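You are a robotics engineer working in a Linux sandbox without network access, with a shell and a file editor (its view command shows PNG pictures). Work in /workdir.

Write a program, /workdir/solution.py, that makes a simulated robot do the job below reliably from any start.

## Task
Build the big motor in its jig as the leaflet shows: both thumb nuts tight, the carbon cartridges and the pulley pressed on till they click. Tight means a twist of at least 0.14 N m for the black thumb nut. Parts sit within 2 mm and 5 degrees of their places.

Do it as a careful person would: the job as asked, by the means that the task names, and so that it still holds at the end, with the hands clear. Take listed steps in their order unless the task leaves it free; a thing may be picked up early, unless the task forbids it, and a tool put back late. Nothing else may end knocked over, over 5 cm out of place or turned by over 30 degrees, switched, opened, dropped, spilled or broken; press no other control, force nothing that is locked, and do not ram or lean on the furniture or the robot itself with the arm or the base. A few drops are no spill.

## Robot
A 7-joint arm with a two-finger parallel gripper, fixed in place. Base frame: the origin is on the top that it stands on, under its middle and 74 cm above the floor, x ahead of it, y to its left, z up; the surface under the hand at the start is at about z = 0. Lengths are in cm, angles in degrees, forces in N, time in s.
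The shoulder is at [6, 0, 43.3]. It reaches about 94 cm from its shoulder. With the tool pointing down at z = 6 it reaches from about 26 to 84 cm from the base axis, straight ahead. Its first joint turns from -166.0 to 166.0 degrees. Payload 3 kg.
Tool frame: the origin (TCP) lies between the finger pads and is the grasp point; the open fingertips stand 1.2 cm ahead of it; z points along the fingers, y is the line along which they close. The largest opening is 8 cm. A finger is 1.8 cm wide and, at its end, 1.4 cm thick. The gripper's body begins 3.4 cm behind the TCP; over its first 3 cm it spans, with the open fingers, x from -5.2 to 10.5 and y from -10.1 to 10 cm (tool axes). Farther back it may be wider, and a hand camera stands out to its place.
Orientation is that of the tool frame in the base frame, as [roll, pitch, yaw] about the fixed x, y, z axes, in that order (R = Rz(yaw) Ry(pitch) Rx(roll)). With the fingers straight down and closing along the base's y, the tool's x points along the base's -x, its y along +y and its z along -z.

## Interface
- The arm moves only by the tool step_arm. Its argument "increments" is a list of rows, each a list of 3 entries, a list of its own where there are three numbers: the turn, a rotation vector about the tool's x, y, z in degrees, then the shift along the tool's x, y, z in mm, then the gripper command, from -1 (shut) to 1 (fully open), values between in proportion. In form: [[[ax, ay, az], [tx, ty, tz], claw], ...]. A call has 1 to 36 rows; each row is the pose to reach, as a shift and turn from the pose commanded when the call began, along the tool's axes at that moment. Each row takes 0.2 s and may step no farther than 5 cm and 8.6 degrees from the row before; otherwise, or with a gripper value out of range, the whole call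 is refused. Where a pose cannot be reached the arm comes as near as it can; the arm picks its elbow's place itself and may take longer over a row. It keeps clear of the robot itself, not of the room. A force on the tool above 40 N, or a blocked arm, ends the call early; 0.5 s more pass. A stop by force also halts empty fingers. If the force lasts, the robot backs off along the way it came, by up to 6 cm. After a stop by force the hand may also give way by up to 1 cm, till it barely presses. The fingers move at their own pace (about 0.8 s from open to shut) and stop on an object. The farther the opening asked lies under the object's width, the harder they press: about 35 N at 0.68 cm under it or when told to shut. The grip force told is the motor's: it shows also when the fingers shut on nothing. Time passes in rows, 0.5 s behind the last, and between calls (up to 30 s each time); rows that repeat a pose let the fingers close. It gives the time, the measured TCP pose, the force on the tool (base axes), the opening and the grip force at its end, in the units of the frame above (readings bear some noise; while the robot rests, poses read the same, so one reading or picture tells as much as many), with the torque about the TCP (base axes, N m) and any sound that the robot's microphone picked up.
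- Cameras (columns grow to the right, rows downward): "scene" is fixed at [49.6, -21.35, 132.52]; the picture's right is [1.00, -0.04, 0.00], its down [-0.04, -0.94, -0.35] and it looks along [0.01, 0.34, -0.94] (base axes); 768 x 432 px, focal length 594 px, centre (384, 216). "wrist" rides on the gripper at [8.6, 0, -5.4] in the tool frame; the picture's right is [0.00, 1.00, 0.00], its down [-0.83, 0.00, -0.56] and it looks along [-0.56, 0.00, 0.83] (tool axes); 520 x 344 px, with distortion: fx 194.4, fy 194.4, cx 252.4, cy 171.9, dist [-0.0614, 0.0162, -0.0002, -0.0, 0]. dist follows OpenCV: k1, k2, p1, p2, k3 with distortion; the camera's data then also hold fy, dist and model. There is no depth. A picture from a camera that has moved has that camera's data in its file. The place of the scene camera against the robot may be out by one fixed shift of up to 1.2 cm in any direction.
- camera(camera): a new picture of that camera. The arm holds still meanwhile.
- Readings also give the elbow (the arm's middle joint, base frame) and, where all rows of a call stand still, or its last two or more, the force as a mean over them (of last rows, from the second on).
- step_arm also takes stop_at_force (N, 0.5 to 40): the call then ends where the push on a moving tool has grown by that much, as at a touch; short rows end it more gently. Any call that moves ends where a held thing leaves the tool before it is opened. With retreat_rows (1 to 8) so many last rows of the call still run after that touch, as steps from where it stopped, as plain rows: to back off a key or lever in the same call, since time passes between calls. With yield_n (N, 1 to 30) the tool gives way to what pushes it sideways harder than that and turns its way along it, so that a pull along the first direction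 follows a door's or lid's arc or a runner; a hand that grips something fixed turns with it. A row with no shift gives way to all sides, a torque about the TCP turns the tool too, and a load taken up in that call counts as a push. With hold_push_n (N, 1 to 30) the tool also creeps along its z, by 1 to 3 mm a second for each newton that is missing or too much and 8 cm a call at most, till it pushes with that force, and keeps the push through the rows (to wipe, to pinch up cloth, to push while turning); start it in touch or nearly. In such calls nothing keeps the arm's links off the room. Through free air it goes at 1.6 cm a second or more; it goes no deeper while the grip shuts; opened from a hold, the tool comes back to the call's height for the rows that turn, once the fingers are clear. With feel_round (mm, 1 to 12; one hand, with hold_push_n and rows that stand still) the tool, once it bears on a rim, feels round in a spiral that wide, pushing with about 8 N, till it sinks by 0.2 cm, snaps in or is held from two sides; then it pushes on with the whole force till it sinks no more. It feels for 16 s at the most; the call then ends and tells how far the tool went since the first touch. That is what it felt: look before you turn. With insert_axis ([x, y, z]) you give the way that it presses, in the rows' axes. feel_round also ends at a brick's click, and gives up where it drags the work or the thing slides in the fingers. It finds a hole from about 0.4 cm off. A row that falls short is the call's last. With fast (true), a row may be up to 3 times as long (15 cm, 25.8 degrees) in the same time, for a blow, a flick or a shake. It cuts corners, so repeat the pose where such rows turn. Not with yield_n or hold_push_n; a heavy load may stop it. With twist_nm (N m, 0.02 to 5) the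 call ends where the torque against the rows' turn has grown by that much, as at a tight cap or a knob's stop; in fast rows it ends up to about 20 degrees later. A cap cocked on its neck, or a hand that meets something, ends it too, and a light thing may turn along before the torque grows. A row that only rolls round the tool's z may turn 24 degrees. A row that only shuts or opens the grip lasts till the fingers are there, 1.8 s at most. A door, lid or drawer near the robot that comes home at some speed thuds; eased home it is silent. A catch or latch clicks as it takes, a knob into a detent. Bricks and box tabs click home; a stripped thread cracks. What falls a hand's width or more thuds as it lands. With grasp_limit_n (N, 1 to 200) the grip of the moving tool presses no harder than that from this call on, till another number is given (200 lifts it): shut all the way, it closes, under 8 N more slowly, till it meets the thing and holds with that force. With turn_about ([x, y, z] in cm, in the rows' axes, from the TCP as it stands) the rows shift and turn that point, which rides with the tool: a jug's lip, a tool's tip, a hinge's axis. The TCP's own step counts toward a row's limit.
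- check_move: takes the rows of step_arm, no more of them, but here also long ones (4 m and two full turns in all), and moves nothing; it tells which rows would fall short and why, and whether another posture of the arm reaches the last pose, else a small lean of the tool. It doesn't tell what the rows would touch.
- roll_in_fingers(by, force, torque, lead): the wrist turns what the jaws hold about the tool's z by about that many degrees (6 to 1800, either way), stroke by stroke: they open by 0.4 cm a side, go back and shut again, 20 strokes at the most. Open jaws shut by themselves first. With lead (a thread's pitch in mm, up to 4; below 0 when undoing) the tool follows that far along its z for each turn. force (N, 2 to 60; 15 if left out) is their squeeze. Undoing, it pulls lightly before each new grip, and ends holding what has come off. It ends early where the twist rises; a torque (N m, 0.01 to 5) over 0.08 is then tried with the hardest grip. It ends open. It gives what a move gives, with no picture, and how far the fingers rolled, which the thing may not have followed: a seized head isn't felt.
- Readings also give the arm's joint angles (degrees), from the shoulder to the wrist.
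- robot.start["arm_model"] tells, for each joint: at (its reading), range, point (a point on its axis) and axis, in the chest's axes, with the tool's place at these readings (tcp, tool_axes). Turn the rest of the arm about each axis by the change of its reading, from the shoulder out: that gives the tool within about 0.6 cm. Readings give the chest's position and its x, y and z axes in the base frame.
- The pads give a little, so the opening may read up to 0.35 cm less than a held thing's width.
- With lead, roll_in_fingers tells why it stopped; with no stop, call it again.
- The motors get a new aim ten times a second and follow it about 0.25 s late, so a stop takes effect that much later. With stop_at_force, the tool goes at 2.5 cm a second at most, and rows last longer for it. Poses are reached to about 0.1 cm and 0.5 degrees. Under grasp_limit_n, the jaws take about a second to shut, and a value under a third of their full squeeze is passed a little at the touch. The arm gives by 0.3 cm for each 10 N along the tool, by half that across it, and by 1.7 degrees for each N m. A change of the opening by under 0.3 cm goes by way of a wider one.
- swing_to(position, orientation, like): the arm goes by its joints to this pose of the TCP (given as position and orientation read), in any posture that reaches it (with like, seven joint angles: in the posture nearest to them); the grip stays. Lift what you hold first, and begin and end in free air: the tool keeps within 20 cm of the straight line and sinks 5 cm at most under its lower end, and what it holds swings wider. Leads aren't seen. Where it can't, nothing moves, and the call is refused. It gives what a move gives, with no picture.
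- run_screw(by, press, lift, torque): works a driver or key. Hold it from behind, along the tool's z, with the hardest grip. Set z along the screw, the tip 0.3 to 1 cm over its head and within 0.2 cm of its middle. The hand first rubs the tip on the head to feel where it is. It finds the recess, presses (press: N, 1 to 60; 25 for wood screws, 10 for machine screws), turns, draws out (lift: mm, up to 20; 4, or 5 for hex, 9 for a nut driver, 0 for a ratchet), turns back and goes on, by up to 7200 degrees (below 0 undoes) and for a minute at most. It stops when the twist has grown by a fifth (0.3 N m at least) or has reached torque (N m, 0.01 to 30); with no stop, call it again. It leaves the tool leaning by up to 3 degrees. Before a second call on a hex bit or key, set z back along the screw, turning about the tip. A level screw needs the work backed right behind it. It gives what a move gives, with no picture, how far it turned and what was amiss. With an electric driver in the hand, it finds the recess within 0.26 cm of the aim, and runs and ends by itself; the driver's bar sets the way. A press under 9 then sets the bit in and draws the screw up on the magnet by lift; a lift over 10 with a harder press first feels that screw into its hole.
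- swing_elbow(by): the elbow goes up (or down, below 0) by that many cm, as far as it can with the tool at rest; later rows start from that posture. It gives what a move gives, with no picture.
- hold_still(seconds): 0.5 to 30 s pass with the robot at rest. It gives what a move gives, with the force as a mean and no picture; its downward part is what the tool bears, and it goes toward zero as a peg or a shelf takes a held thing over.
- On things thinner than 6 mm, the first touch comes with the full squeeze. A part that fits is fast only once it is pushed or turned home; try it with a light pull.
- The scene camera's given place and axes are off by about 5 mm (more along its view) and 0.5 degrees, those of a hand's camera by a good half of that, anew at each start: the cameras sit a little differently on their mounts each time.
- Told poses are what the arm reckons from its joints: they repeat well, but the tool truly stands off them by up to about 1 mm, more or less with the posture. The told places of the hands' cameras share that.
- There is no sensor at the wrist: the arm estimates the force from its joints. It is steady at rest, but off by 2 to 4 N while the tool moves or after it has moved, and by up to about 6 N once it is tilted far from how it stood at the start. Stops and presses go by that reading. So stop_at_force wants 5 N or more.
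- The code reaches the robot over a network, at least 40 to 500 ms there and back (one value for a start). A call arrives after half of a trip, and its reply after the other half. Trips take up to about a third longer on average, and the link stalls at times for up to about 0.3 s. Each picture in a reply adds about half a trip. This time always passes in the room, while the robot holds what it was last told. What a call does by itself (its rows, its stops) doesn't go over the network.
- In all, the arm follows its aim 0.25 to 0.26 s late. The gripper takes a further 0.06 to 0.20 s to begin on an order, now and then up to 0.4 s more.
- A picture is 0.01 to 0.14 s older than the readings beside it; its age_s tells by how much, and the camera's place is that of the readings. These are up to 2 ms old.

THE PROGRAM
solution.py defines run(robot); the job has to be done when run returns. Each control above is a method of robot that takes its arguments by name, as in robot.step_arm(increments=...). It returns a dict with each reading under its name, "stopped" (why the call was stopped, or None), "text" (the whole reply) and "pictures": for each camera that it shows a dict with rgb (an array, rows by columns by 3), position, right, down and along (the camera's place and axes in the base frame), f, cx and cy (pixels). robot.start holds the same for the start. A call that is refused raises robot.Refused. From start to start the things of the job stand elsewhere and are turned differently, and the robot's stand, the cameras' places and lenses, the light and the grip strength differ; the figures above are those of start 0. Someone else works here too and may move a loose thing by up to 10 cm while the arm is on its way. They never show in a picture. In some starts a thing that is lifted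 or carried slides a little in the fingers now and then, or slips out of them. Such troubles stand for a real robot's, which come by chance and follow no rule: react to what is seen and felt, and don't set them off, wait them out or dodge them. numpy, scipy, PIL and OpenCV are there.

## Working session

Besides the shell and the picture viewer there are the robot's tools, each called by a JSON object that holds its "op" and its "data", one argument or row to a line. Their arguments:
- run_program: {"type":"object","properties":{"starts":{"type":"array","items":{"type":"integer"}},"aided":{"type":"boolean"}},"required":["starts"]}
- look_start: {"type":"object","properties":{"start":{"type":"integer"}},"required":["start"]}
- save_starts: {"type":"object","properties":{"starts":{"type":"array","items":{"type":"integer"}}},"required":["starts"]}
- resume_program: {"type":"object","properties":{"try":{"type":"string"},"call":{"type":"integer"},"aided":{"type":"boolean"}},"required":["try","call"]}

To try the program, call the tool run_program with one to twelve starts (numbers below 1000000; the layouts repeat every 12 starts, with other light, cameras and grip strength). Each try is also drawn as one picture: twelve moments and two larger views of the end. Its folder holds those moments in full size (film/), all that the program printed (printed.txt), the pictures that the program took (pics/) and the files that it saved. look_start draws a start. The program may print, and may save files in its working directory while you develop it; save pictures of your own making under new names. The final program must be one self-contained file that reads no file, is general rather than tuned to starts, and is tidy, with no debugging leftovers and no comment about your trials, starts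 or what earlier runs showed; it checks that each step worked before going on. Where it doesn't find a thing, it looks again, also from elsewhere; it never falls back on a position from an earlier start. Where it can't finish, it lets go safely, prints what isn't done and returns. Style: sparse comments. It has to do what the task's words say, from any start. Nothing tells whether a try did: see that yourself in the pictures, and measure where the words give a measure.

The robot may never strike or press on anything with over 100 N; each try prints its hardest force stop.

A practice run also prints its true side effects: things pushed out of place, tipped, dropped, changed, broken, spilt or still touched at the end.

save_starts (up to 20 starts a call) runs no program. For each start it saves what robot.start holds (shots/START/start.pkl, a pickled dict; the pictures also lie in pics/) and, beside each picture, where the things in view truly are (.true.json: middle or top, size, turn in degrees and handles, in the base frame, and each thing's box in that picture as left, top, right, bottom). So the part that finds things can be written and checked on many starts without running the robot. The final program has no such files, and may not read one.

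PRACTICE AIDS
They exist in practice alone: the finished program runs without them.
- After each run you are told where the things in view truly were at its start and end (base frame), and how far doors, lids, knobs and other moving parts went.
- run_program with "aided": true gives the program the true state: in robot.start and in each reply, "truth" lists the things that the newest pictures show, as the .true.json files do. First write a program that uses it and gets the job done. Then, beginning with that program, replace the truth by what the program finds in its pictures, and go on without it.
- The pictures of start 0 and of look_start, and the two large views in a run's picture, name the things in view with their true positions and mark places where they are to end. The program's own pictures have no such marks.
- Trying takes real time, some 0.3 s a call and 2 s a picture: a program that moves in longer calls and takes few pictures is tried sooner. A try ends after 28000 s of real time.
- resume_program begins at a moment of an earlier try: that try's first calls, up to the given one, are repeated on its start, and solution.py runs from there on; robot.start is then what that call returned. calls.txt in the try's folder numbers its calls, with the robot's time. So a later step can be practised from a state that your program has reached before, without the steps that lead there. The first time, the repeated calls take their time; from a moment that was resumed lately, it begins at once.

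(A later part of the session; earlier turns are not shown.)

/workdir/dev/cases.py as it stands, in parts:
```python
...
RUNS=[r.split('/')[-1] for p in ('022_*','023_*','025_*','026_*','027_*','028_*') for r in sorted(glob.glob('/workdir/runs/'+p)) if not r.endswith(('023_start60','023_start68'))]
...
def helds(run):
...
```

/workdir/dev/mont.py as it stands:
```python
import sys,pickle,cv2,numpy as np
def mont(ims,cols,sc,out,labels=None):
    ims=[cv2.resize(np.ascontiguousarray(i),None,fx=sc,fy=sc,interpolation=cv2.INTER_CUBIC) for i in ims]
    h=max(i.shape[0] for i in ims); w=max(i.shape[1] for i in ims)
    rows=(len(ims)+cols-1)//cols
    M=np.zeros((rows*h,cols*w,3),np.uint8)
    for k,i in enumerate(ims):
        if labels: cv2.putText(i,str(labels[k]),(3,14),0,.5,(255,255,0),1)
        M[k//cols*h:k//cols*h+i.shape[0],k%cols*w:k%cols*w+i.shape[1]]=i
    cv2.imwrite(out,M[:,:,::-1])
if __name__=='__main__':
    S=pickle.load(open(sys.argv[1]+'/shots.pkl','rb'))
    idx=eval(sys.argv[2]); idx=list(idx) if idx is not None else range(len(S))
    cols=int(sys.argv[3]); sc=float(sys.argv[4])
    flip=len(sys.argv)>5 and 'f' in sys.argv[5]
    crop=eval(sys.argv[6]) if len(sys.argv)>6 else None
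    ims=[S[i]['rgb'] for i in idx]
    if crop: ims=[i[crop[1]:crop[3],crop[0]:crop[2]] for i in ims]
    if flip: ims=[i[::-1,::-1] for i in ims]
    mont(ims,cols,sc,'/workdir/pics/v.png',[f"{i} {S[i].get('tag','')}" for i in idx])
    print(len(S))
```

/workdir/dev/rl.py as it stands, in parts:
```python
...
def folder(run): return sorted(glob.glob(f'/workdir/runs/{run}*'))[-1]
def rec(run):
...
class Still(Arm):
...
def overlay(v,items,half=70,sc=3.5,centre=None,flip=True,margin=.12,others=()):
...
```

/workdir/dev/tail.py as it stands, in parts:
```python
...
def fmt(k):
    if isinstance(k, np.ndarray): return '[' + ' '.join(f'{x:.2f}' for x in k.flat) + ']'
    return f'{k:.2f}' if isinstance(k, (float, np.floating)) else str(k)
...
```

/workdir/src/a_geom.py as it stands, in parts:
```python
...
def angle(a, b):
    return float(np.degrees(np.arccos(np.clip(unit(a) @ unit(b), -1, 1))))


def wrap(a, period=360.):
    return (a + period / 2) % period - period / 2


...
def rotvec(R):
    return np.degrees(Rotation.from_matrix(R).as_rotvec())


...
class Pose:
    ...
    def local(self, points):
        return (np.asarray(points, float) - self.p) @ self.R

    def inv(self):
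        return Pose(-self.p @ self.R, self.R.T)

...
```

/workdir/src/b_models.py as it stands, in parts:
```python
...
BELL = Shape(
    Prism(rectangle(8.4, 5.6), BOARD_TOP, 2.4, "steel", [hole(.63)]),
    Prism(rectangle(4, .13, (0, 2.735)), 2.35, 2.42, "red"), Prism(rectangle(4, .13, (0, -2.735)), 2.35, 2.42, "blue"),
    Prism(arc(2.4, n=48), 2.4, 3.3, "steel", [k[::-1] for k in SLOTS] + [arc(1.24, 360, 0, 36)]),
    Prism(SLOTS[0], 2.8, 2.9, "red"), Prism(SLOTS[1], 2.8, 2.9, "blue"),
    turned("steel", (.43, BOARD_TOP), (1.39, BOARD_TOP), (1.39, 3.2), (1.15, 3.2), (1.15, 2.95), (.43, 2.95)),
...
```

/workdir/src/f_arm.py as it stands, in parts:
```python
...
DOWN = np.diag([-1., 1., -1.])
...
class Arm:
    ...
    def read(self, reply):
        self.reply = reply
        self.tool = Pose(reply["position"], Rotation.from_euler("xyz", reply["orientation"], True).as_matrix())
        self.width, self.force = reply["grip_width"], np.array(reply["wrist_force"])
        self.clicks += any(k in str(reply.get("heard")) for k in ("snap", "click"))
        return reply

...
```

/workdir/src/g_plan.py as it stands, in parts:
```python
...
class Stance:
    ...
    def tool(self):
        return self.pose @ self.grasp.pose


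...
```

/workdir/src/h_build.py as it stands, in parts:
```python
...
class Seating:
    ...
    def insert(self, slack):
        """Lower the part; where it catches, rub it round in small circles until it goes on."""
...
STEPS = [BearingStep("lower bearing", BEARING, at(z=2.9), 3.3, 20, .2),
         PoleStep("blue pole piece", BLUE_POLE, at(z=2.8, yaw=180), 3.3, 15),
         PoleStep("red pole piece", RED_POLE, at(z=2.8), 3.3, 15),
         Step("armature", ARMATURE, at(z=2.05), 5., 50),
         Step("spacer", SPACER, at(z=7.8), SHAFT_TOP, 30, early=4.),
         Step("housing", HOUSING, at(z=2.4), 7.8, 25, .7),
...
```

```bash
cd /workdir; cat > dev/poles.py <<'E'
import sys; sys.path.insert(0,'/workdir/dev')
from cases import *
for run in sys.argv[1:]:
    log=open(folder(run)+'/log.txt').read().split('\n')
    downs={int(l.split('#')[-1]):l for l in log if l.startswith('  down?')}
    for v,n,u in helds(run):
        if 'pole' not in v.tag: continue
        a=Still(v); room=a.room; kind=room.held.kind
        est=[p for s,p in v.fits if s is kind.shape]; jig=[p for s,p in v.fits if s is BELL]
        if not jig: continue
        tj=[t for t in v.raw['truth'] if 'bell' in t['name'] or 'jig' in t['name']]
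        place=room.jig@[s for s in STEPS if s.name==v.tag][0].place
        d=place.local(np.array(u['centre']))-kind.shape.middle
        e=(jig[0]@room.jig.inv()@place).local(est[0](kind.shape.middle))-kind.shape.middle
        print(run[-2:],v.n,v.tag[:4],'true',fmt(d),'z %.2f'%(u['centre'][2]-4.9),'tilt %.1f yaw %.1f'%(u['tilt'],wrap(u['yaw']-place.yaw,180)),'| est',fmt(e),'| tool z %.2f'%v.tool.p[2],'jigz %.2f %.2f'%(room.jig.p[2],jig[0].p[2]),'D' if v.n in downs else '')
E
python3 dev/poles.py 025_start72 | head -50
```

```text
72 26 blue true [-0.07 0.10 8.75] z 8.70 tilt 0.0 yaw -1.6 | est [-0.10 0.02 8.78] | tool z 15.28 jigz -0.05 -0.06 
72 27 blue true [0.03 0.10 1.25] z 1.20 tilt 1.0 yaw -0.6 | est [0.00 0.07 1.28] | tool z 7.81 jigz -0.05 -0.01 
72 28 blue true [0.03 -0.10 0.35] z 0.30 tilt 1.0 yaw -0.6 | est [0.01 -0.11 0.39] | tool z 6.89 jigz -0.05 -0.03 D
72 29 blue true [-0.07 -0.10 1.25] z 1.20 tilt 0.0 yaw -0.6 | est [-0.04 -0.08 1.24] | tool z 7.76 jigz -0.05 -0.02 
72 30 blue true [0.03 -0.10 0.25] z 0.20 tilt 0.0 yaw -0.6 | est [0.04 -0.10 0.28] | tool z 6.79 jigz -0.05 -0.02 D
72 31 blue true [-0.07 -0.20 1.35] z 1.30 tilt 1.0 yaw 0.4 | est [-0.02 -0.20 1.40] | tool z 7.92 jigz -0.05 -0.01 
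72 32 blue true [0.03 -0.00 0.05] z 0.00 tilt 1.0 yaw 0.4 | est [0.03 -0.05 0.10] | tool z 6.60 jigz -0.05 -0.03 D
72 36 red  true [-0.05 0.02 8.15] z 8.10 tilt 1.0 yaw -1.6 | est [0.00 -0.07 8.26] | tool z 15.63 jigz -0.05 -0.06 
72 37 red  true [-0.05 0.12 8.65] z 8.60 tilt 1.0 yaw 0.4 | est [0.03 0.04 8.73] | tool z 16.08 jigz -0.05 -0.07 
72 38 red  true [-0.05 0.02 1.15] z 1.10 tilt 1.0 yaw 0.4 | est [0.07 -0.03 1.20] | tool z 8.58 jigz -0.05 -0.04 
72 39 red  true [-0.05 -0.08 0.05] z 0.00 tilt 0.0 yaw 0.4 | est [0.10 -0.06 0.22] | tool z 7.51 jigz -0.05 -0.11 D
72 40 red  true [-0.15 -0.08 1.15] z 1.10 tilt 1.0 yaw 0.4 | est [-0.02 -0.08 1.28] | tool z 8.60 jigz -0.05 -0.08 
72 41 red  true [-0.15 -0.08 0.35] z 0.30 tilt 1.0 yaw 1.4 | est [-0.11 -0.09 0.47] | tool z 7.80 jigz -0.05 -0.07 D
72 42 red  true [-0.05 -0.18 1.15] z 1.10 tilt 1.0 yaw 0.4 | est [0.09 -0.20 1.20] | tool z 8.57 jigz -0.05 -0.02 
72 43 red  true [-0.05 -0.08 0.05] z 0.00 tilt 1.0 yaw 0.4 | est [0.03 -0.05 0.21] | tool z 7.51 jigz -0.05 -0.09 D
72 44 red  true [-0.15 -0.08 1.15] z 1.10 tilt 2.0 yaw 0.4 | est [-0.10 -0.07 1.27] | tool z 8.57 jigz -0.05 -0.09 
72 45 red  true [-0.05 -0.08 0.05] z 0.00 tilt 1.0 yaw 0.4 | est [-0.04 -0.08 0.18] | tool z 7.52 jigz -0.05 -0.05 D
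72 49 red  true [-0.05 -0.08 8.65] z 8.60 tilt 0.0 yaw 0.4 | est [0.01 -0.04 8.69] | tool z 15.65 jigz -0.05 -0.05 
72 50 red  true [-0.15 0.02 1.35] z 1.30 tilt 0.0 yaw 1.4 | est [-0.11 0.01 1.38] | tool z 8.30 jigz -0.05 -0.08 
72 51 red  true [-0.05 -0.08 0.05] z 0.00 tilt 0.0 yaw 1.4 | est [-0.13 -0.11 0.15] | tool z 7.07 jigz -0.05 -0.06 D
72 52 red  true [0.05 -0.17 1.15] z 1.10 tilt 0.0 yaw 0.4 | est [0.14 -0.19 1.27] | tool z 8.16 jigz -0.05 -0.07 
72 53 red  true [-0.05 -0.08 0.05] z 0.00 tilt 0.0 yaw 1.4 | est [0.00 -0.08 0.18] | tool z 7.06 jigz -0.05 -0.08 D
72 54 red  true [-0.05 -0.18 1.15] z 1.10 tilt 1.0 yaw 0.4 | est [-0.07 -0.28 1.25] | tool z 8.14 jigz -0.05 -0.06 
72 55 red  true [-0.05 -0.08 0.05] z 0.00 tilt 1.0 yaw 0.4 | est [-0.05 -0.06 0.16] | tool z 7.03 jigz -0.05 -0.07 D
72 56 red  true [0.05 0.03 1.15] z 1.10 tilt 1.0 yaw 0.4 | est [0.09 0.01 1.32] | tool z 8.18 jigz -0.05 -0.08 
72 57 red  true [-0.05 -0.08 0.05] z 0.00 tilt 1.0 yaw 0.4 | est [-0.03 -0.12 0.19] | tool z 7.07 jigz -0.05 -0.06 D
72 61 red  true [-0.05 0.02 8.65] z 8.60 tilt 0.0 yaw -1.6 | est [0.00 -0.01 8.71] | tool z 15.68 jigz -0.05 -0.05 
72 62 red  true [-0.05 0.02 1.25] z 1.20 tilt 0.0 yaw 1.4 | est [0.02 0.06 1.31] | tool z 8.24 jigz -0.05 -0.09 
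72 63 red  true [-0.05 -0.08 0.35] z 0.30 tilt 1.0 yaw 1.4 | est [-0.10 -0.11 0.35] | tool z 7.30 jigz -0.05 -0.07 D
72 64 red  true [0.05 -0.17 1.25] z 1.20 tilt 1.0 yaw 1.4 | est [0.12 -0.13 1.31] | tool z 8.25 jigz -0.05 -0.07 
72 65 red  true [-0.05 -0.08 0.05] z 0.00 tilt 1.0 yaw 1.4 | est [-0.02 -0.07 0.15] | tool z 7.08 jigz -0.05 -0.07 D
72 66 red  true [-0.05 -0.08 1.15] z 1.10 tilt 1.0 yaw 1.4 | est [-0.02 -0.05 1.30] | tool z 8.20 jigz -0.05 -0.10 
72 67 red  true [-0.05 -0.08 0.05] z 0.00 tilt 1.0 yaw 1.4 | est [-0.02 -0.08 0.12] | tool z 7.06 jigz -0.05 -0.05 D
72 68 red  true [-0.05 -0.08 1.15] z 1.10 tilt 0.0 yaw 1.4 | est [-0.05 -0.05 1.30] | tool z 8.21 jigz -0.05 -0.08 
72 69 red  true [-0.05 -0.08 0.35] z 0.30 tilt 0.0 yaw 1.4 | est [0.02 -0.09 0.39] | tool z 7.31 jigz -0.05 -0.05 D
72 73 red  true [-0.05 0.02 8.55] z 8.50 tilt 0.0 yaw 1.4 | est [-0.03 -0.05 8.64] | tool z 15.58 jigz -0.05 -0.05 
72 74 red  true [-0.05 0.02 1.25] z 1.20 tilt 0.0 yaw 1.4 | est [-0.03 0.01 1.37] | tool z 8.28 jigz -0.05 -0.07 
72 75 red  true [-0.05 -0.08 0.05] z 0.00 tilt 1.0 yaw 1.4 | est [-0.02 -0.07 0.17] | tool z 7.07 jigz -0.05 -0.08 D
72 76 red  true [-0.05 -0.08 1.15] z 1.10 tilt 0.0 yaw 1.4 | est [0.04 -0.02 1.30] | tool z 8.18 jigz -0.05 -0.09 
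72 77 red  true [-0.05 -0.08 0.05] z 0.00 tilt 0.0 yaw 1.4 | est [-0.05 -0.12 0.15] | tool z 7.06 jigz -0.05 -0.06 D
72 78 red  true [-0.05 -0.08 1.15] z 1.10 tilt 1.0 yaw 1.4 | est [0.02 -0.06 1.31] | tool z 8.18 jigz -0.05 -0.10 
72 79 red  true [-0.05 -0.08 0.05] z 0.00 tilt 1.0 yaw 1.4 | est [-0.04 -0.09 0.17] | tool z 7.07 jigz -0.05 -0.06 D
72 80 red  true [0.05 -0.07 1.15] z 1.10 tilt 1.0 yaw 0.4 | est [0.04 -0.08 1.27] | tool z 8.16 jigz -0.05 -0.07 
72 81 red  true [-0.05 -0.08 0.05] z 0.00 tilt 1.0 yaw 1.4 | est [-0.04 -0.12 0.17] | tool z 7.07 jigz -0.05 -0.05 D
72 85 red  true [-0.05 0.02 8.55] z 8.50 tilt 1.0 yaw 2.4 | est [0.03 0.03 8.64] | tool z 15.63 jigz -0.05 -0.05 
72 86 red  true [0.05 -0.07 1.25] z 1.20 tilt 0.0 yaw 1.4 | est [0.08 -0.02 1.37] | tool z 8.31 jigz -0.05 -0.09 
72 87 red  true [-0.05 -0.08 0.35] z 0.30 tilt 0.0 yaw 1.4 | est [-0.07 -0.12 0.36] | tool z 7.33 jigz -0.05 -0.05 D
72 88 red  true [0.05 -0.07 1.25] z 1.20 tilt 1.0 yaw 1.4 | est [0.19 -0.01 1.31] | tool z 8.26 jigz -0.05 -0.06 
72 89 red  true [-0.15 -0.08 0.35] z 0.30 tilt 0.0 yaw 1.4 | est [-0.13 -0.10 0.42] | tool z 7.40 jigz -0.05 -0.02 D
72 90 red  true [0.05 -0.17 1.15] z 1.10 tilt 1.0 yaw 0.4 | est [0.16 -0.21 1.28] | tool z 8.23 jigz -0.05 -0.03 
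```

```bash
cd /workdir; cat > dev/poles.py <<'E'
import sys; sys.path.insert(0,'/workdir/dev')
from cases import *
for run in RUNS:
    log=open(folder(run)+'/log.txt').read().split('\n')
    downs={int(l.split('#')[-1]):l for l in log if l.startswith('  down?')}
    slides={}
    for l in log:
        if l.startswith('  slide'): slides.setdefault(int(l.split('#')[-1]),[]).append([float(x) for x in l.split()[1:4]])
    prev=None
    for v,n,u in helds(run):
        if 'pole' not in v.tag: continue
        a=Still(v); room=a.room; kind=room.held.kind
        est=[p for s,p in v.fits if s is kind.shape]; jig=[p for s,p in v.fits if s is BELL]
        if not jig: continue
        place=room.jig@[s for s in STEPS if s.name==v.tag][0].place
        d=place.local(np.array(u['centre']))-kind.shape.middle
        e=(jig[0]@room.jig.inv()@place).local(est[0](kind.shape.middle))-kind.shape.middle
        if v.n in downs and prev and prev[0].n in slides:
            s=slides[prev[0].n]; landz=prev[0].tool.p[2]-(prev[1][2]-s[0][1])
            print(run[-2:],v.n,v.tag[:4],'w %.1f'%v.width,'z %.1f'%(u['centre'][2]-4.9),'landed %.2f'%s[0][1],'n',len(s),'drop %.2f'%(landz-v.tool.p[2]),'est %.2f'%e[2], 'xy',fmt(d[:2]),fmt(e[:2]))
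        prev=(v,e)
E
python3 dev/poles.py > /tmp/poles.txt; wc -l /tmp/poles.txt; grep -v "^72" /tmp/poles.txt
```

```text
103 /tmp/poles.txt
50 26 blue w 0.8 z 0.0 landed 0.30 n 3 drop 0.29 est 0.03 xy [-0.13 -0.15] [-0.04 -0.06]
50 32 red  w 0.8 z 0.0 landed 0.28 n 5 drop 0.32 est -0.06 xy [0.11 -0.02] [0.04 -0.04]
55 27 blue w 0.8 z 0.6 landed 0.23 n 5 drop -0.01 est 0.25 xy [0.13 -0.29] [-0.00 -0.26]
55 29 blue w 0.8 z 0.3 landed 0.08 n 1 drop 0.14 est -0.05 xy [0.13 0.11] [0.00 0.16]
55 35 red  w 0.7 z 1.1 landed 1.01 n 5 drop -0.09 est 1.12 xy [0.17 0.11] [0.24 0.07]
55 37 red  w 0.7 z 1.0 landed 1.00 n 5 drop -0.07 est 1.07 xy [0.17 0.31] [0.22 0.29]
55 39 red  w 0.7 z 1.2 landed 0.97 n 5 drop -0.18 est 1.18 xy [0.07 -0.19] [0.15 -0.13]
55 41 red  w 0.7 z 1.0 landed 0.95 n 5 drop -0.09 est 1.05 xy [0.17 0.21] [0.26 0.15]
55 63 red  w 0.8 z 0.4 landed 0.28 n 5 drop 0.05 est 0.29 xy [0.07 0.11] [-0.12 -0.08]
55 65 red  w 0.8 z 0.0 landed 0.22 n 5 drop 0.32 est -0.10 xy [-0.03 0.01] [-0.11 -0.18]
61 29 blue w 0.8 z 0.0 landed 0.36 n 2 drop 0.30 est 0.09 xy [-0.09 -0.00] [-0.01 0.01]
61 38 red  w 0.8 z 0.3 landed 0.35 n 5 drop 0.07 est 0.29 xy [0.00 -0.07] [-0.02 -0.06]
61 40 red  w 0.8 z 0.0 landed 0.38 n 2 drop 0.32 est 0.10 xy [0.10 -0.07] [0.09 0.01]
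63 26 blue w 0.8 z 0.0 landed 0.36 n 4 drop 0.31 est 0.06 xy [0.04 -0.11] [0.06 -0.06]
63 32 red  w 0.8 z 0.0 landed 0.36 n 3 drop 0.34 est 0.03 xy [-0.06 -0.07] [0.01 -0.05]
64 28 blue w 0.8 z 0.0 landed 0.37 n 5 drop 0.28 est 0.10 xy [0.01 -0.09] [0.04 -0.12]
64 35 red  w 0.7 z 0.0 landed 0.76 n 5 drop 0.01 est 0.74 xy [-0.01 -0.09] [-0.09 0.00]
64 37 red  w 0.7 z 0.5 landed 1.02 n 5 drop 0.00 est 1.03 xy [0.19 -0.09] [0.01 -0.04]
64 39 red  w 0.7 z 0.5 landed 1.01 n 5 drop -0.01 est 1.02 xy [0.19 -0.39] [-0.03 -0.33]
64 41 red  w 0.7 z 0.5 landed 0.86 n 5 drop -0.05 est 0.87 xy [0.29 -0.09] [0.01 0.02]
64 47 red  w 0.8 z 0.0 landed 0.34 n 2 drop 0.30 est 0.03 xy [0.09 -0.09] [0.01 -0.03]
65 26 blue w 0.8 z 0.0 landed 0.38 n 2 drop 0.32 est 0.08 xy [-0.03 0.03] [0.04 -0.06]
65 32 red  w 0.8 z 0.0 landed 0.33 n 4 drop 0.30 est 0.08 xy [0.03 -0.10] [0.08 -0.07]
69 30 blue w 0.7 z 0.3 landed 0.34 n 5 drop 0.07 est 0.31 xy [0.07 -0.04] [-0.05 -0.12]
69 32 blue w 0.7 z 0.0 landed 0.36 n 3 drop 0.34 est 0.05 xy [0.07 -0.04] [-0.03 -0.03]
69 41 red  w 0.8 z 0.0 landed 0.37 n 4 drop 0.32 est 0.04 xy [0.00 -0.09] [0.01 -0.04]
70 26 blue w 0.8 z 0.3 landed 0.36 n 5 drop 0.04 est 0.33 xy [-0.14 -0.11] [-0.06 -0.07]
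70 28 blue w 0.8 z 0.0 landed 0.37 n 3 drop 0.32 est 0.08 xy [-0.04 -0.01] [0.01 -0.05]
70 34 red  w 0.8 z 0.0 landed 0.42 n 4 drop 0.30 est 0.10 xy [0.02 -0.06] [0.06 -0.03]
71 28 blue w 0.7 z 0.5 landed 0.99 n 5 drop 0.10 est 0.91 xy [-0.08 -0.22] [-0.17 -0.19]
71 30 blue w 0.7 z 0.5 landed 0.88 n 5 drop -0.02 est 0.90 xy [0.02 -0.12] [0.18 -0.01]
71 32 blue w 0.7 z 0.5 landed 0.85 n 5 drop -0.01 est 0.86 xy [0.02 -0.22] [-0.03 -0.13]
71 34 blue w 0.7 z 0.5 landed 0.83 n 5 drop 0.01 est 0.82 xy [0.02 -0.12] [0.08 -0.06]
71 40 blue w 0.7 z 0.2 landed 0.33 n 5 drop 0.06 est 0.30 xy [0.02 -0.12] [-0.01 -0.14]
71 42 blue w 0.7 z 0.0 landed 0.41 n 5 drop 0.34 est 0.08 xy [0.02 -0.12] [0.08 -0.10]
71 48 red  w 0.8 z 0.3 landed 0.37 n 5 drop 0.08 est 0.27 xy [0.08 -0.06] [0.00 -0.07]
71 50 red  w 0.8 z 0.0 landed 0.35 n 5 drop 0.30 est 0.05 xy [0.08 -0.06] [-0.00 -0.07]
74 34 blue w 0.8 z 0.0 landed 0.34 n 3 drop 0.31 est 0.04 xy [-0.01 -0.08] [-0.03 -0.05]
74 40 red  w 0.8 z 0.3 landed 0.40 n 5 drop 0.01 est 0.37 xy [-0.01 -0.10] [0.00 -0.05]
74 42 red  w 0.8 z 0.0 landed 0.42 n 5 drop 0.31 est 0.10 xy [-0.11 -0.10] [-0.08 -0.08]
75 28 blue w 0.8 z 0.3 landed 0.43 n 5 drop 0.00 est 0.47 xy [-0.09 -0.00] [-0.12 -0.09]
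75 30 blue w 0.8 z 0.2 landed 0.43 n 5 drop 0.01 est 0.43 xy [0.01 -0.10] [0.05 -0.09]
75 32 blue w 0.8 z 0.0 landed 0.45 n 5 drop 0.30 est 0.16 xy [-0.09 -0.10] [0.14 -0.05]
75 34 blue w 0.8 z 0.0 landed 0.49 n 4 drop 0.33 est 0.19 xy [0.01 -0.00] [0.03 -0.07]
75 40 blue w 0.7 z 0.3 landed 0.38 n 5 drop 0.01 est 0.37 xy [-0.09 -0.10] [-0.09 -0.08]
75 42 blue w 0.7 z 0.0 landed 0.38 n 5 drop 0.30 est 0.07 xy [0.01 -0.10] [0.07 -0.07]
75 48 red  w 0.8 z 0.3 landed 0.37 n 5 drop -0.03 est 0.36 xy [0.07 -0.07] [0.02 -0.05]
75 50 red  w 0.8 z 0.0 landed 0.42 n 4 drop 0.36 est 0.07 xy [-0.03 -0.08] [-0.05 -0.04]
76 28 blue w 0.8 z 0.0 landed 0.38 n 5 drop 0.35 est 0.08 xy [-0.06 -0.12] [0.00 -0.09]
76 34 red  w 0.8 z 0.0 landed 0.39 n 2 drop 0.31 est 0.13 xy [0.18 0.04] [-0.00 -0.04]
76 36 red  w 0.8 z 0.3 landed 0.39 n 5 drop 0.02 est 0.40 xy [0.08 -0.06] [-0.02 -0.07]
76 38 red  w 0.8 z 0.2 landed 0.47 n 5 drop 0.06 est 0.42 xy [0.18 -0.06] [-0.02 -0.07]
76 40 red  w 0.8 z 0.0 landed 0.49 n 5 drop 0.30 est 0.26 xy [0.18 -0.06] [-0.12 -0.09]
76 46 red  w 0.8 z 0.0 landed 0.40 n 5 drop 0.33 est 0.11 xy [0.18 -0.06] [-0.02 -0.11]
77 28 blue w 0.8 z 0.0 landed 0.32 n 4 drop 0.28 est 0.06 xy [-0.01 -0.14] [-0.02 -0.08]
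77 34 red  w 0.8 z 0.0 landed 0.35 n 3 drop 0.30 est 0.04 xy [0.11 0.07] [0.04 -0.01]
78 36 blue w 0.8 z 0.0 landed 0.38 n 5 drop 0.28 est 0.12 xy [0.04 -0.16] [-0.05 -0.08]
78 42 red  w 0.8 z 0.0 landed 0.39 n 4 drop 0.30 est 0.12 xy [-0.04 -0.01] [0.06 -0.07]
79 28 blue w 0.8 z 0.0 landed 0.37 n 5 drop 0.32 est 0.07 xy [0.02 -0.09] [0.02 -0.09]
79 34 red  w 0.8 z 0.2 landed 0.45 n 5 drop 0.19 est 0.28 xy [-0.01 -0.09] [0.24 -0.12]
79 36 red  w 0.8 z 0.0 landed 0.41 n 5 drop 0.32 est 0.08 xy [-0.01 -0.09] [0.10 -0.12]
80 28 blue w 0.8 z 0.0 landed 0.39 n 2 drop 0.32 est 0.09 xy [0.00 0.03] [-0.06 -0.03]
80 64 red  w 0.8 z 0.2 landed 0.34 n 5 drop 0.11 est 0.26 xy [0.00 -0.10] [0.09 -0.05]
80 66 red  w 0.8 z 0.0 landed 0.37 n 4 drop 0.30 est 0.07 xy [0.00 -0.10] [0.08 -0.08]
81 28 blue w 0.8 z 0.0 landed 0.37 n 3 drop 0.33 est 0.03 xy [0.05 -0.12] [-0.01 -0.06]
81 37 red  w 0.8 z 0.0 landed 0.38 n 4 drop 0.31 est 0.06 xy [-0.00 -0.02] [-0.01 -0.07]
82 28 blue w 0.8 z 0.3 landed 0.40 n 5 drop 0.00 est 0.41 xy [-0.07 -0.08] [0.01 -0.12]
82 30 blue w 0.8 z 0.0 landed 0.45 n 2 drop 0.33 est 0.13 xy [-0.07 0.02] [0.06 0.01]
82 32 blue w 0.8 z 0.0 landed 0.46 n 4 drop 0.32 est 0.11 xy [0.03 -0.08] [0.08 -0.06]
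82 38 red  w 0.8 z 0.0 landed 0.42 n 4 drop 0.30 est 0.11 xy [-0.03 -0.10] [0.06 -0.03]
83 28 blue w 0.8 z 0.0 landed 0.38 n 5 drop 0.32 est 0.07 xy [-0.02 -0.15] [0.04 -0.08]
83 34 red  w 0.9 z 0.3 landed 0.42 n 5 drop 0.08 est 0.35 xy [0.03 -0.03] [-0.04 -0.09]
83 36 red  w 0.8 z 0.0 landed 0.46 n 5 drop 0.33 est 0.16 xy [0.03 -0.03] [-0.04 -0.09]
83 38 red  w 0.8 z 0.0 landed 0.48 n 4 drop 0.32 est 0.16 xy [0.03 -0.03] [-0.07 -0.06]
83 40 red  w 0.8 z 0.2 landed 0.48 n 5 drop 0.06 est 0.42 xy [0.13 -0.03] [-0.07 -0.05]
83 46 red  w 0.7 z 0.0 landed 0.38 n 5 drop 0.31 est 0.08 xy [0.03 -0.03] [-0.04 -0.09]
```

```bash
cd /workdir; for r in runs/022* runs/023* runs/025*; do awk '/^STEP/{p=($3=="housing")} p' $r/log.txt | grep -E "^ plan|^  stop|rubbed|down\?|verify|TRUE|TROUBLE|inhand" | cut -c1-110 | awk -v r=${r##*start} '/inhand/{ if (($6+0>0.15)||($6+0<-0.15)) print r, $0; next} /verify/{next} {print r, $0}' | tr '\n' ';' | sed -e "s/;[0-9]* /;/g; s/#[0-9]*//g; s/  */ /g; s/\[[-0-9. ]*\] ;/;/g" | cut -c1-330; echo; done
```

```text
50 plan True w 5.30 ov 0.52 lean 11.95 1.08 lean 12.00 2.52 ; stop 0.02 ; down? 0.00 0.20 ; TRUE [0.11 0.06 0.04] -27.00 0 ;



61 plan True w 5.30 ov 0.48 lean 0.08 0.41 lean 0.00 1.93 ; stop -0.01 ; down? -0.05 0.20 ; TRUE [-0.01 0.01 -0.01] 43.00 0 ;

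63 plan True w 5.30 ov 0.48 lean -0.09 0.00 lean 0.00 1.93 ; stop 0.01 ; down? -0.02 0.20 ; TRUE [-0.05 0.02 0.03] 49.00 0 ;

64 plan True w 5.30 ov 0.52 lean 5.90 0.52 lean 6.00 2.24 ; stop -0.01 ; down? -0.10 0.20 ; TRUE [-0.02 -0.10 0.06] -164.00 0 ;

65 plan True w 5.30 ov 0.48 lean 0.12 0.01 lean 0.00 1.93 ; stop -0.12 ; down? -0.13 0.20 ; TRUE [0.03 -0.01 0.05] 48.00 0 ;



69 TROUBLE the motor housing can't be gripped where it is 510.90 [-61.7, 28.4, 31.1, 163.3, -29.6, 43.0, -156.8]; plan False w 5.30 ov 1.52 lean 60.00 10.73 lean -30.00 2.20 ;TROUBLE the arm didn't get there (stopped in row 27: the force on the tool passed its limit at 52 N (the readi;TROUBLE the motor housing can't be gripped w

70 plan True w 5.30 ov 0.48 lean -0.11 0.00 lean 0.00 1.94 ; stop 0.03 ; down? 0.01 0.20 ; TRUE [0.03 0.03 0.04] -91.00 0 ;

71 plan True w 5.30 ov 0.52 lean 5.91 0.28 lean 6.00 2.23 ; stop -0.05 ; down? -0.07 0.20 ; TRUE [0.07 0.03 -0.00] -172.00 0 ;



74 plan True w 5.30 ov 0.52 lean 11.91 1.02 lean 12.00 2.52 ; stop 0.05 ; down? 0.07 0.20 ; TRUE [-0.10 -0.11 0.06] -26.00 0 ;

75 plan True w 5.30 ov 0.48 lean -0.11 0.00 lean 0.00 1.93 ;TROUBLE the motor housing slipped out of the fingers 695.00 stopped in row 8: the held thing left the tool;th; plan True w 5.30 ov 0.48 lean -0.23 0.01 lean 0.00 1.93 ; stop 0.03 ; down? 0.02 0.20 ; TRUE [-0.03 0.01 0.04] 47.00 0 ;

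76 plan True w 5.30 ov 0.52 lean 6.07 0.53 lean 6.00 2.24 ;TROUBLE the motor housing slipped out of the fingers 535.90 heard: thud | stopped in row 13: the held thing le; plan False w 5.30 ov 2.04 lean -45.73 5.11 lean 48.00 4.48 ; plan True w 5.30 ov 0.48 lean -0.23 0.01 lean 0.00 1.93 ; stop 0.03 ; down? -0.02 0.20 ; TRUE [0.0

77 plan True w 5.30 ov 0.48 lean -0.10 0.00 lean 0.00 1.93 ;TROUBLE the motor housing slipped out of the fingers 504.00 stopped in row 1: the held thing left the tool;th; plan True w 5.30 ov 0.48 lean 0.12 0.01 lean 0.00 1.93 ;TROUBLE the motor housing slipped out of the fingers 548.00 stopped in row 7: the held thing left the t

78 plan False w 5.30 ov 1.96 lean 48.04 5.21 lean -42.00 3.64 ; plan True w 5.30 ov 0.48 lean -0.17 0.01 lean 0.00 1.93 ; stop -0.04 ; down? -0.08 0.20 ; TRUE [-0.05 0.08 0.02] 165.00 0 ;

79 plan True w 5.30 ov 0.48 lean -0.09 0.00 lean 0.00 1.93 ; stop 0.01 ; down? -0.00 0.20 ; TRUE [-0.02 0.00 0.01] 108.00 0 ;

80 plan True w 5.30 ov 0.48 lean 0.08 0.00 lean 0.00 1.93 ;TROUBLE the motor housing slipped out of the fingers 742.20 stopped in row 7: the held thing left the tool;th; plan True w 5.30 ov 0.48 lean -0.12 0.01 lean 0.00 1.93 ; stop 0.08 ; down? 0.07 0.20 ; TRUE [-0.00 -0.07 0.04] -44.00 0 ;

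81 plan True w 5.30 ov 0.48 lean 0.06 0.00 lean 0.00 1.93 ; stop -0.02 ; down? -0.07 0.20 ; TRUE [0.01 0.01 0.07] 19.00 0 ;

82 plan True w 5.30 ov 0.48 lean -0.03 0.00 lean 0.00 1.94 ; stop 0.04 ; down? 0.05 0.20 ; TRUE [-0.03 -0.01 0.03] -94.00 0 ;

83 plan True w 5.30 ov 0.52 lean 6.05 0.28 lean 6.00 2.23 ; stop 0.00 ; down? -0.01 0.20 ; TRUE [0.02 0.06 0.05] -163.00 0 ;
```

```bash
cd /workdir; for r in runs/025*; do awk '/^STEP/{s=$3" "$4} /^ plan/{l=$2" w "$4" ov "$6" lean "int($8)" "int($11)} /^ grip/{print s, l}' $r/log.txt; done | sed 's/ call//' | sort | uniq -c | awk '{$1=$1};1' | column -c 200
```

```text
bash: column: command not found
```

```bash
cd /workdir; sed -n 218,275p runs/025_start75/log.txt | cut -c1-150; echo; sed -n 152,200p runs/025_start77/log.txt | cut -c1-150
```

```text
 anchor [-0.05 -0.00 0.01] 0.05 #79
  stop 1.78 [0.40 1.00 2.20] #79
  rubbed 0.21 0 #79
  stop 1.09 [1.10 1.90 -0.40] #79
 inhand 0.81 0.64 [-0.05 -0.02 -0.02] [-0.00 -0.06 0.34] w 5.38 #80
 anchor [-0.03 -0.01 0.01] -0.18 #80
  down? 1.02 0.20 #80
 inhand 0.79 0.64 [0.01 -0.05 0.01] [-0.16 0.56 -0.13] w 5.38 #81
 anchor [-0.09 0.00 -0.00] -0.01 #81
  stop 1.78 [-1.10 -0.30 0.50] #81
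  rubbed 0.07 0 #81
  stop 1.03 [0.70 -0.30 1.00] #81
 inhand 0.81 0.61 [-0.02 0.01 0.01] [-0.28 0.37 -0.26] w 5.38 #82
 anchor [-0.03 0.02 0.02] -0.09 #82
  down? 1.00 0.20 #82
 inhand 0.79 0.60 [0.01 0.00 0.00] [-0.02 0.85 -0.12] w 5.38 #83
 anchor [-0.09 -0.01 -0.00] -0.02 #83
  stop 1.84 [-0.20 0.00 2.70] #83
 inhand 0.81 0.62 [0.02 -0.01 0.04] [-0.45 0.73 -0.33] w 5.38 #84
 anchor [-0.03 0.03 0.01] -0.18 #84
  down? 1.75 0.20 #84
 inhand 0.77 0.59 [-0.03 -0.00 0.04] [-0.31 -0.10 -0.28] w 5.38 #85
 anchor [-0.09 0.01 0.03] -0.10 #85
  stop 1.79 [-0.60 -0.90 2.70] #85
 inhand 0.80 0.62 [0.02 0.03 0.03] [-0.29 0.24 -0.31] w 5.38 #86
 anchor [-0.07 0.04 0.02] -0.13 #86
  down? 1.74 0.20 #86
TROUBLE the end plate doesn't go in 936.50  [-6.2, 32.5, 24.5, 133.0, -95.2, 20.2, 108.1] #86
 inhand 0.66 0.45 [0.01 0.02 0.03] [-0.18 0.24 -0.05] w 5.38 #87
 put [-0.06 -0.03 0.20] [-0.80 1.20 5.00] #87
STEP 6 end plate call 593 t 959.30 cpu 131.84 MB 486 [-34, 56, 23, 115, -75, 2, 11] #87
 exam [-0.09 -0.17 -0.17] tilt 0.09 q 0.78 h 0.73 0.73 423 last [-0.00 -0.00 0.00] #88
 plan True w 5.40 ov 0.76 lean -0.09 0.00 lean 0.00 2.36 [51.02 20.49 8.36] #88
  study 0.70 0.68 0.70 0.68 False 2 #89
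 exam [0.05 -0.02 0.05] tilt 0.25 q 0.74 h 0.70 0.73 466 last [0.02 0.00 -0.01] #89
 grip [0.01 -0.01 0.02] 5.38 5.40 [-0.30 0.70 2.60] #89
 inhand 1.12 0.56 [0.02 -0.02 0.02] [0.10 -0.37 0.15] w 5.38 #90
 anchor [-0.11 0.03 -0.00] -0.12 #90
 inhand 1.18 0.60 [0.00 0.00 0.01] [0.02 0.10 0.08] w 5.38 #91
 anchor [-0.07 -0.01 -0.01] 0.03 #91
  stop 0.02 [0.20 0.50 2.20] #91
 inhand 1.08 0.51 [-0.02 -0.01 0.00] [-0.11 -0.28 0.03] w 5.38 #92
 anchor [-0.06 0.01 0.01] -0.15 #92
  down? 0.04 0.20 #92
 verify 342 [0.12 -0.03 0.00] 0.73 [0.11 -0.03 0.03] 0.72 [0.00 0.10 0.72] 0.44 q [0.86 0.30] #93
  TRUE [0.08 0.01 0.04] 0.00 0 #93
STEP 7 upper bearing call 626 t 1013.30 cpu 142.49 MB 486 [-27, 33, 46, 134, -49, 32, 58] #93
 exam [0.09 -0.01 -0.01] tilt 0.01 q 0.89 h 0.73 0.73 131 last [0.00 -0.00 0.00] #94
  study 0.67 0.65 0.66 0.64 False 2 #95
 exam [0.04 -0.04 0.02] tilt 0.01 q 0.81 h 0.67 0.64 132 last [0.03 -0.02 0.00] #95
  study 0.66 0.64 0.66 0.64 False 2 #96
 exam [-0.02 0.03 0.01] tilt 0.01 q 0.80 h 0.66 0.64 131 last [0.00 0.01 0.00] #96
 plan True w 2.20 ov 0.39 lean 0.01 0.00 lean 0.00 1.64 [51.02 20.49 9.56] #96
  study 0.68 0.66 0.69 0.67 False 2 #97
 exam [-0.02 -0.01 0.04] tilt 0.02 q 0.78 h 0.68 0.71 163 last [-0.01 0.00 0.00] #97
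 grip [-0.00 -0.04 -0.01] 2.11 2.20 [0.60 0.60 2.70] #97
 inhand 0.93 0.44 [-0.03 -0.01 -0.01] [-0.05 0.67 0.00] w 2.11 #98
 anchor [-0.05 -0.05 0.02] 0.02 #98

  rubbed 0.07 240 #64
  stop 0.25 [0.30 1.30 2.00] #64
  rubbed 0.21 0 #64
  stop -0.05 [-1.70 -3.30 5.60] #64
 inhand 0.92 0.76 [-0.03 0.01 -0.44] [-0.54 7.44 0.11] w 5.40 #65
 anchor [0.00 0.01 0.02] -0.07 #65
  down? 0.43 0.20 #65
 inhand 1.06 0.51 [0.00 -0.02 -0.04] [0.31 0.59 -0.42] w 5.40 #66
 anchor [0.01 0.04 0.01] 0.04 #66
  stop 0.95 [1.20 0.30 0.10] #66
 inhand 1.07 0.54 [-0.02 -0.00 -0.09] [-0.00 1.48 0.05] w 5.40 #67
 anchor [-0.03 0.03 0.02] 0.14 #67
  down? 1.01 0.20 #67
 inhand 1.05 0.47 [0.00 0.00 -0.01] [0.09 0.04 0.03] w 5.40 #68
 anchor [0.01 0.04 0.00] -0.06 #68
  stop -0.01 [0.10 -0.70 4.70] #68
 inhand 0.77 0.47 [-0.05 -0.00 -0.29] [0.04 5.28 -0.24] w 5.40 #69
 anchor [0.01 0.04 0.01] 0.19 #69
  down? 0.30 0.20 #69
 inhand 1.06 0.51 [0.01 -0.00 0.00] [0.06 -0.31 0.20] w 5.40 #70
 anchor [0.02 0.04 -0.00] 0.07 #70
  stop 1.05 [-0.20 -0.60 1.90] #70
  rubbed 0.14 0 #70
  stop 0.36 [-1.10 0.30 2.90] #70
 inhand 0.28 0.20 [-0.11 -0.00 -0.02] [0.06 0.61 0.20] w 5.40 #71
 anchor [0.04 0.02 0.01] 0.03 #71
  down? 0.39 0.20 #71
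TROUBLE the end plate doesn't go in 822.30  [30.8, 36.2, -7.1, 128.8, -41.1, 2.7, 66.1] #71
 inhand 0.27 0.13 [0.02 -0.00 0.01] [0.14 -0.04 0.00] w 5.40 #72
 put [0.12 0.03 0.17] [0.00 0.00 2.10] #72
STEP 6 end plate call 453 t 849.50 cpu 114.92 MB 455 [0, 38, 3, 142, -47, -3, -11] #72
 exam [-0.07 0.10 -0.85] tilt 0.18 q 0.70 h 0.72 0.72 407 last [-0.00 -0.00 0.00] #73
 plan True w 5.40 ov 0.76 lean -0.18 0.01 lean 0.00 2.39 [50.99 25.45 8.40] #73
  study 0.71 0.67 0.72 0.69 False 2 #74
 exam [-0.04 -0.07 -0.00] tilt 0.41 q 0.70 h 0.71 0.81 483 last [-0.01 -0.02 0.01] #74
 grip [0.03 -0.02 -0.01] 5.40 5.40 [1.40 0.50 0.30] #74
 inhand 1.12 0.49 [-0.03 -0.04 -0.01] [0.09 0.19 0.07] w 5.40 #75
 anchor [-0.01 0.06 0.00] 0.01 #75
 inhand 1.16 0.55 [0.00 -0.00 -0.00] [-0.07 0.04 -0.13] w 5.40 #76
 anchor [-0.02 0.08 -0.01] -0.07 #76
  stop 0.06 [0.90 -1.30 1.80] #76
 inhand 1.08 0.47 [0.00 -0.00 -0.00] [-0.02 0.00 0.04] w 5.40 #77
 anchor [-0.06 0.05 0.01] 0.17 #77
  down? 0.09 0.20 #77
 verify 356 [-0.07 0.04 0.02] 0.76 [0.16 0.02 0.18] 0.49 [-0.02 0.04 0.69] 0.35 q [0.75 0.27] #78
  TRUE [0.01 0.05 -0.00] -180.00 0 #78
STEP 7 upper bearing call 488 t 911.90 cpu 126.16 MB 455 [10, 25, 17, 133, -18, 24, 42] #78
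 exam [-0.03 0.06 -0.01] tilt 0.00 q 0.92 h 0.67 0.67 131 last [0.00 -0.00 0.00] #79
  study 0.67 0.65 0.65 0.61 False 2 #80
```

```bash
cd /workdir; for r in runs/025*; do awk '/^STEP/{s=$3" "$4} /^ plan/{l=$2" w "$4" ov "$6} /^ grip/{print s, l}' $r/log.txt; done | sed 's/ call//' | sort | uniq -c | awk '{$1=$1};1' | tr '\n' ';'; echo; sed -n 208,219p runs/025_start75/log.txt | cut -c1-150; echo; sed -n 140,153p runs/025_start77/log.txt | cut -c1-150
cat > dev/held.py <<'E'
import sys; sys.path.insert(0,'/workdir/dev')
from cases import *
tag=sys.argv[1]
for run in sys.argv[2:] or RUNS:
    for v,n,u in helds(run):
        if tag not in v.tag: continue
        a=Still(v); room=a.room; kind=room.held.kind
        est=[p for s,p in v.fits if s is kind.shape]; jig=[p for s,p in v.fits if s is BELL]
        if not jig: continue
        place=room.jig@[s for s in STEPS if s.name==v.tag][0].place
        d=place.local(np.array(u['centre']))-kind.shape.middle
        e=(jig[0]@room.jig.inv()@place).local(est[0](kind.shape.middle))-kind.shape.middle
        print(run[-2:],v.n,'true',fmt(d),'tilt %.1f yaw %.1f'%(u['tilt'],wrap(u['yaw']-place.yaw,180)),'| est',fmt(e),'tilt %.1f yaw %.1f'%(angle(est[0].axis,Z),wrap(est[0].yaw-jig[0].yaw,180)),'| tool z %.2f'%v.tool.p[2])
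E
python3 dev/held.py plate 025_start75 025_start77
```

```text
1 armature True w 0.80 ov 1.71;6 armature True w 0.80 ov 1.75;2 armature True w 0.80 ov 1.79;1 armature True w 0.80 ov 2.15;1 blue pole False w 3.48 ov 1.68;1 blue pole False w 3.48 ov 1.88;1 blue pole False w 4.20 ov 0.80;1 blue pole True w 0.77 ov 0.60;1 blue pole True w 0.77 ov 1.04;9 blue pole True w 0.77 ov 1.20;1 blue pole True w 0.77 ov 1.68;1 end plate True w 5.40 ov 0.60;1 end plate True w 5.40 ov 0.64;8 end plate True w 5.40 ov 0.76;1 end plate True w 5.40 ov 0.88;1 end plate True w 5.40 ov 1.72;4 first carbon True w 1.20 ov 0.61;1 first carbon True w 1.20 ov 0.78;5 first carbon True w 1.20 ov 0.90;10 first thumb True w 2.05 ov 1.00;1 housing False w 5.30 ov 1.96;1 housing False w 5.30 ov 2.04;12 housing True w 5.30 ov 0.48;3 housing True w 5.30 ov 0.52;1 impeller True w 4.25 ov 0.78;9 impeller True w 4.25 ov 0.90;13 lower bearing True w 2.20 ov 0.39;8 pulley True w 2.40 ov 1.04;2 pulley True w 2.40 ov 1.08;1 red pole False w 3.58 ov 0.56;1 red pole False w 3.58 ov 1.84;1 red pole False w 4.20 ov 0.88;1 red pole True w 0.77 ov 1.04;15 red pole True w 0.77 ov 1.20;1 red pole True w 0.77 ov 1.40;1 red pole True w 0.77 ov 1.72;10 second carbon True w 1.20 ov 0.90;1 second thumb False w 2.05 ov 0.84;1 second thumb False w 2.05 ov 1.00;10 second thumb True w 2.05 ov 1.00;1 spacer False w 1.28 ov 0.76;1 spacer True w 1.28 ov 0.28;8 spacer True w 1.28 ov 0.76;1 spacer True w 1.28 ov 0.92;1 spacer True w 1.28 ov 1.00;10 upper bearing True w 2.20 ov 0.39;
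  TRUE [-0.03 0.01 0.04] 47.00 0 #75
STEP 6 end plate call 475 t 768.40 cpu 107.09 MB 486 [-36, 40, 55, 133, -59, 37, 4] #75
 exam [-0.12 0.10 -0.09] tilt 0.13 q 0.80 h 0.76 0.77 403 last [-0.00 0.00 -0.00] #76
 plan True w 5.40 ov 0.64 lean -18.10 1.84 lean -18.00 2.87 [51.02 20.49 8.36] #76
  study 0.71 0.68 0.71 0.68 False 2 #77
 exam [0.03 -0.04 0.07] tilt 0.44 q 0.77 h 0.71 0.76 462 last [0.01 -0.02 0.00] #77
 grip [0.06 -0.09 0.01] 5.38 5.40 [-0.50 0.80 1.10] #77
 inhand 0.86 0.60 [-0.05 -0.00 0.03] [-1.04 0.30 -1.14] w 5.38 #78
 anchor [-0.05 -0.01 0.01] -0.00 #78
 inhand 0.88 0.59 [-0.07 0.02 -0.01] [-0.33 -0.93 0.04] w 5.38 #79
 anchor [-0.05 -0.00 0.01] 0.05 #79
  stop 1.78 [0.40 1.00 2.20] #79

 exam [-0.02 0.07 -0.04] tilt 0.21 q 0.75 h 0.78 0.78 425 last [0.00 0.00 -0.00] #61
 plan True w 5.40 ov 1.72 lean -0.21 0.41 lean -0.00 0.18 [50.99 25.45 8.40] #61
  study 0.71 0.69 0.71 0.69 False 2 #62
 exam [-0.01 -0.08 0.03] tilt 0.31 q 0.80 h 0.71 0.74 621 last [-0.00 -0.01 0.00] #62
 grip [0.07 -0.00 0.02] 5.40 5.40 [1.00 -0.10 -0.60] #62
 inhand 1.18 0.67 [-0.01 -0.07 0.01] [0.14 -0.01 0.14] w 5.40 #63
 anchor [0.05 0.05 0.00] -0.01 #63
 inhand 1.26 0.75 [-0.00 0.00 0.00] [0.10 -0.05 0.03] w 5.40 #64
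 anchor [0.01 0.05 -0.02] 0.05 #64
  stop 0.96 [1.10 1.30 -0.40] #64
  rubbed 0.07 0 #64
  stop 0.46 [1.40 -0.30 2.10] #64
  rubbed 0.07 240 #64
  stop 0.25 [0.30 1.30 2.00] #64
75 78 true [-0.02 -0.09 5.34] tilt 3.0 yaw -0.6 | est [-0.01 -0.01 5.47] tilt 0.9 yaw 1.3 | tool z 15.43
75 79 true [-0.02 -0.19 2.84] tilt 2.0 yaw -1.6 | est [0.01 -0.03 3.06] tilt 1.2 yaw 0.3 | tool z 12.99
75 80 true [-0.02 0.01 0.84] tilt 9.0 yaw -1.6 | est [0.05 0.09 1.02] tilt 0.4 yaw -0.1 | tool z 10.91
75 81 true [-0.02 -0.19 2.74] tilt 9.0 yaw -1.6 | est [0.08 -0.12 2.92] tilt 0.4 yaw -0.1 | tool z 12.86
75 82 true [-0.02 0.01 0.84] tilt 9.0 yaw -1.6 | est [0.09 0.07 1.00] tilt 0.6 yaw 0.2 | tool z 10.90
75 83 true [0.08 -0.19 2.74] tilt 9.0 yaw -1.6 | est [0.13 -0.10 2.92] tilt 0.5 yaw -0.4 | tool z 12.85
75 84 true [-0.02 0.01 1.44] tilt 10.0 yaw -1.6 | est [0.07 0.04 1.75] tilt 0.5 yaw 0.7 | tool z 11.69
75 85 true [-0.02 -0.09 2.74] tilt 10.0 yaw -2.6 | est [0.12 -0.07 2.88] tilt 0.4 yaw -0.0 | tool z 12.85
75 86 true [-0.02 0.01 1.64] tilt 11.0 yaw -2.6 | est [0.08 0.00 1.74] tilt 0.5 yaw 0.3 | tool z 11.74
75 90 true [-0.02 0.01 5.44] tilt 0.0 yaw 0.4 | est [-0.13 0.00 5.48] tilt 0.5 yaw 0.2 | tool z 15.33
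75 91 true [0.08 0.01 2.94] tilt 0.0 yaw -0.6 | est [0.06 -0.05 2.92] tilt 0.2 yaw -0.5 | tool z 12.78
75 92 true [0.08 0.01 0.04] tilt 0.0 yaw 0.4 | est [0.01 -0.02 0.04] tilt 0.2 yaw 0.1 | tool z 9.88
77 63 true [0.11 -0.05 5.40] tilt 0.0 yaw 0.0 | est [0.05 -0.08 5.49] tilt 0.1 yaw -0.1 | tool z 15.26
77 64 true [0.01 0.05 2.90] tilt 0.0 yaw 0.0 | est [-0.04 0.02 2.97] tilt 0.2 yaw -0.2 | tool z 12.77
77 65 true [0.11 0.15 0.40] tilt 8.0 yaw 0.0 | est [0.03 0.13 0.42] tilt 7.5 yaw 0.2 | tool z 9.74
77 66 true [0.11 0.15 2.70] tilt 0.0 yaw 0.0 | est [-0.02 0.09 2.77] tilt 0.5 yaw 0.3 | tool z 12.50
77 67 true [0.11 -0.05 0.90] tilt 2.0 yaw 0.0 | est [0.02 -0.07 1.01] tilt 1.9 yaw 0.1 | tool z 10.64
77 68 true [0.31 0.15 2.80] tilt 0.0 yaw 0.0 | est [0.22 0.08 2.85] tilt 0.2 yaw -0.2 | tool z 12.61
77 69 true [0.11 0.05 0.20] tilt 5.0 yaw 0.0 | est [0.06 -0.02 0.30] tilt 4.8 yaw -0.3 | tool z 9.77
77 70 true [0.11 0.05 3.00] tilt 0.0 yaw 0.0 | est [0.04 -0.00 3.06] tilt 0.1 yaw 0.0 | tool z 12.80
77 71 true [0.11 0.15 0.80] tilt 9.0 yaw 0.0 | est [0.10 0.05 0.39] tilt 0.5 yaw 0.1 | tool z 10.07
77 75 true [0.01 -0.05 5.50] tilt 0.0 yaw 0.0 | est [-0.07 -0.12 5.54] tilt 0.2 yaw -0.1 | tool z 15.37
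77 76 true [0.11 0.05 2.90] tilt 0.0 yaw 0.0 | est [0.03 -0.06 2.95] tilt 0.2 yaw 0.3 | tool z 12.80
77 77 true [0.01 0.05 -0.00] tilt 0.0 yaw 0.0 | est [-0.01 -0.01 0.09] tilt 0.1 yaw -0.1 | tool z 9.91
```

```bash
cd /workdir; PYTHONPATH=dev python3 - <<'E'
from rl import *
A=rec('025_start75'); B=rec('025_start77')
ims=[]
for V,idx in ((A,(78,81,84)),(B,(64,65,71))):
    for i in idx:
        v=V[i]; ims.append(overlay(v,list(v.fits)[:1],110,2.2,v.tool(Z*1.)))
mont(ims,3,1,'/workdir/pics/v.png',['75:78','81','84','77:64','65','71'])
for V,i in ((A,78),(B,64)):
    a=Still(V[i]); print(fmt(a.in_hand.inv().p), fmt(rotvec(a.in_hand.inv().R@DOWN.T)))
E
```

```text
Traceback (most recent call last):
  File "<stdin>", line 1, in <module>
  File "/workdir/dev/rl.py", line 4, in <module>
    exec(compile(open(f).read(),f,'exec'))
    ~~~~^^^^^^^^^^^^^^^^^^^^^^^^^^^^^^^^^^
  File "/workdir/src/a_geom.py", line 6, in <module>
    import cv2
ModuleNotFoundError: No module named 'cv2'
```

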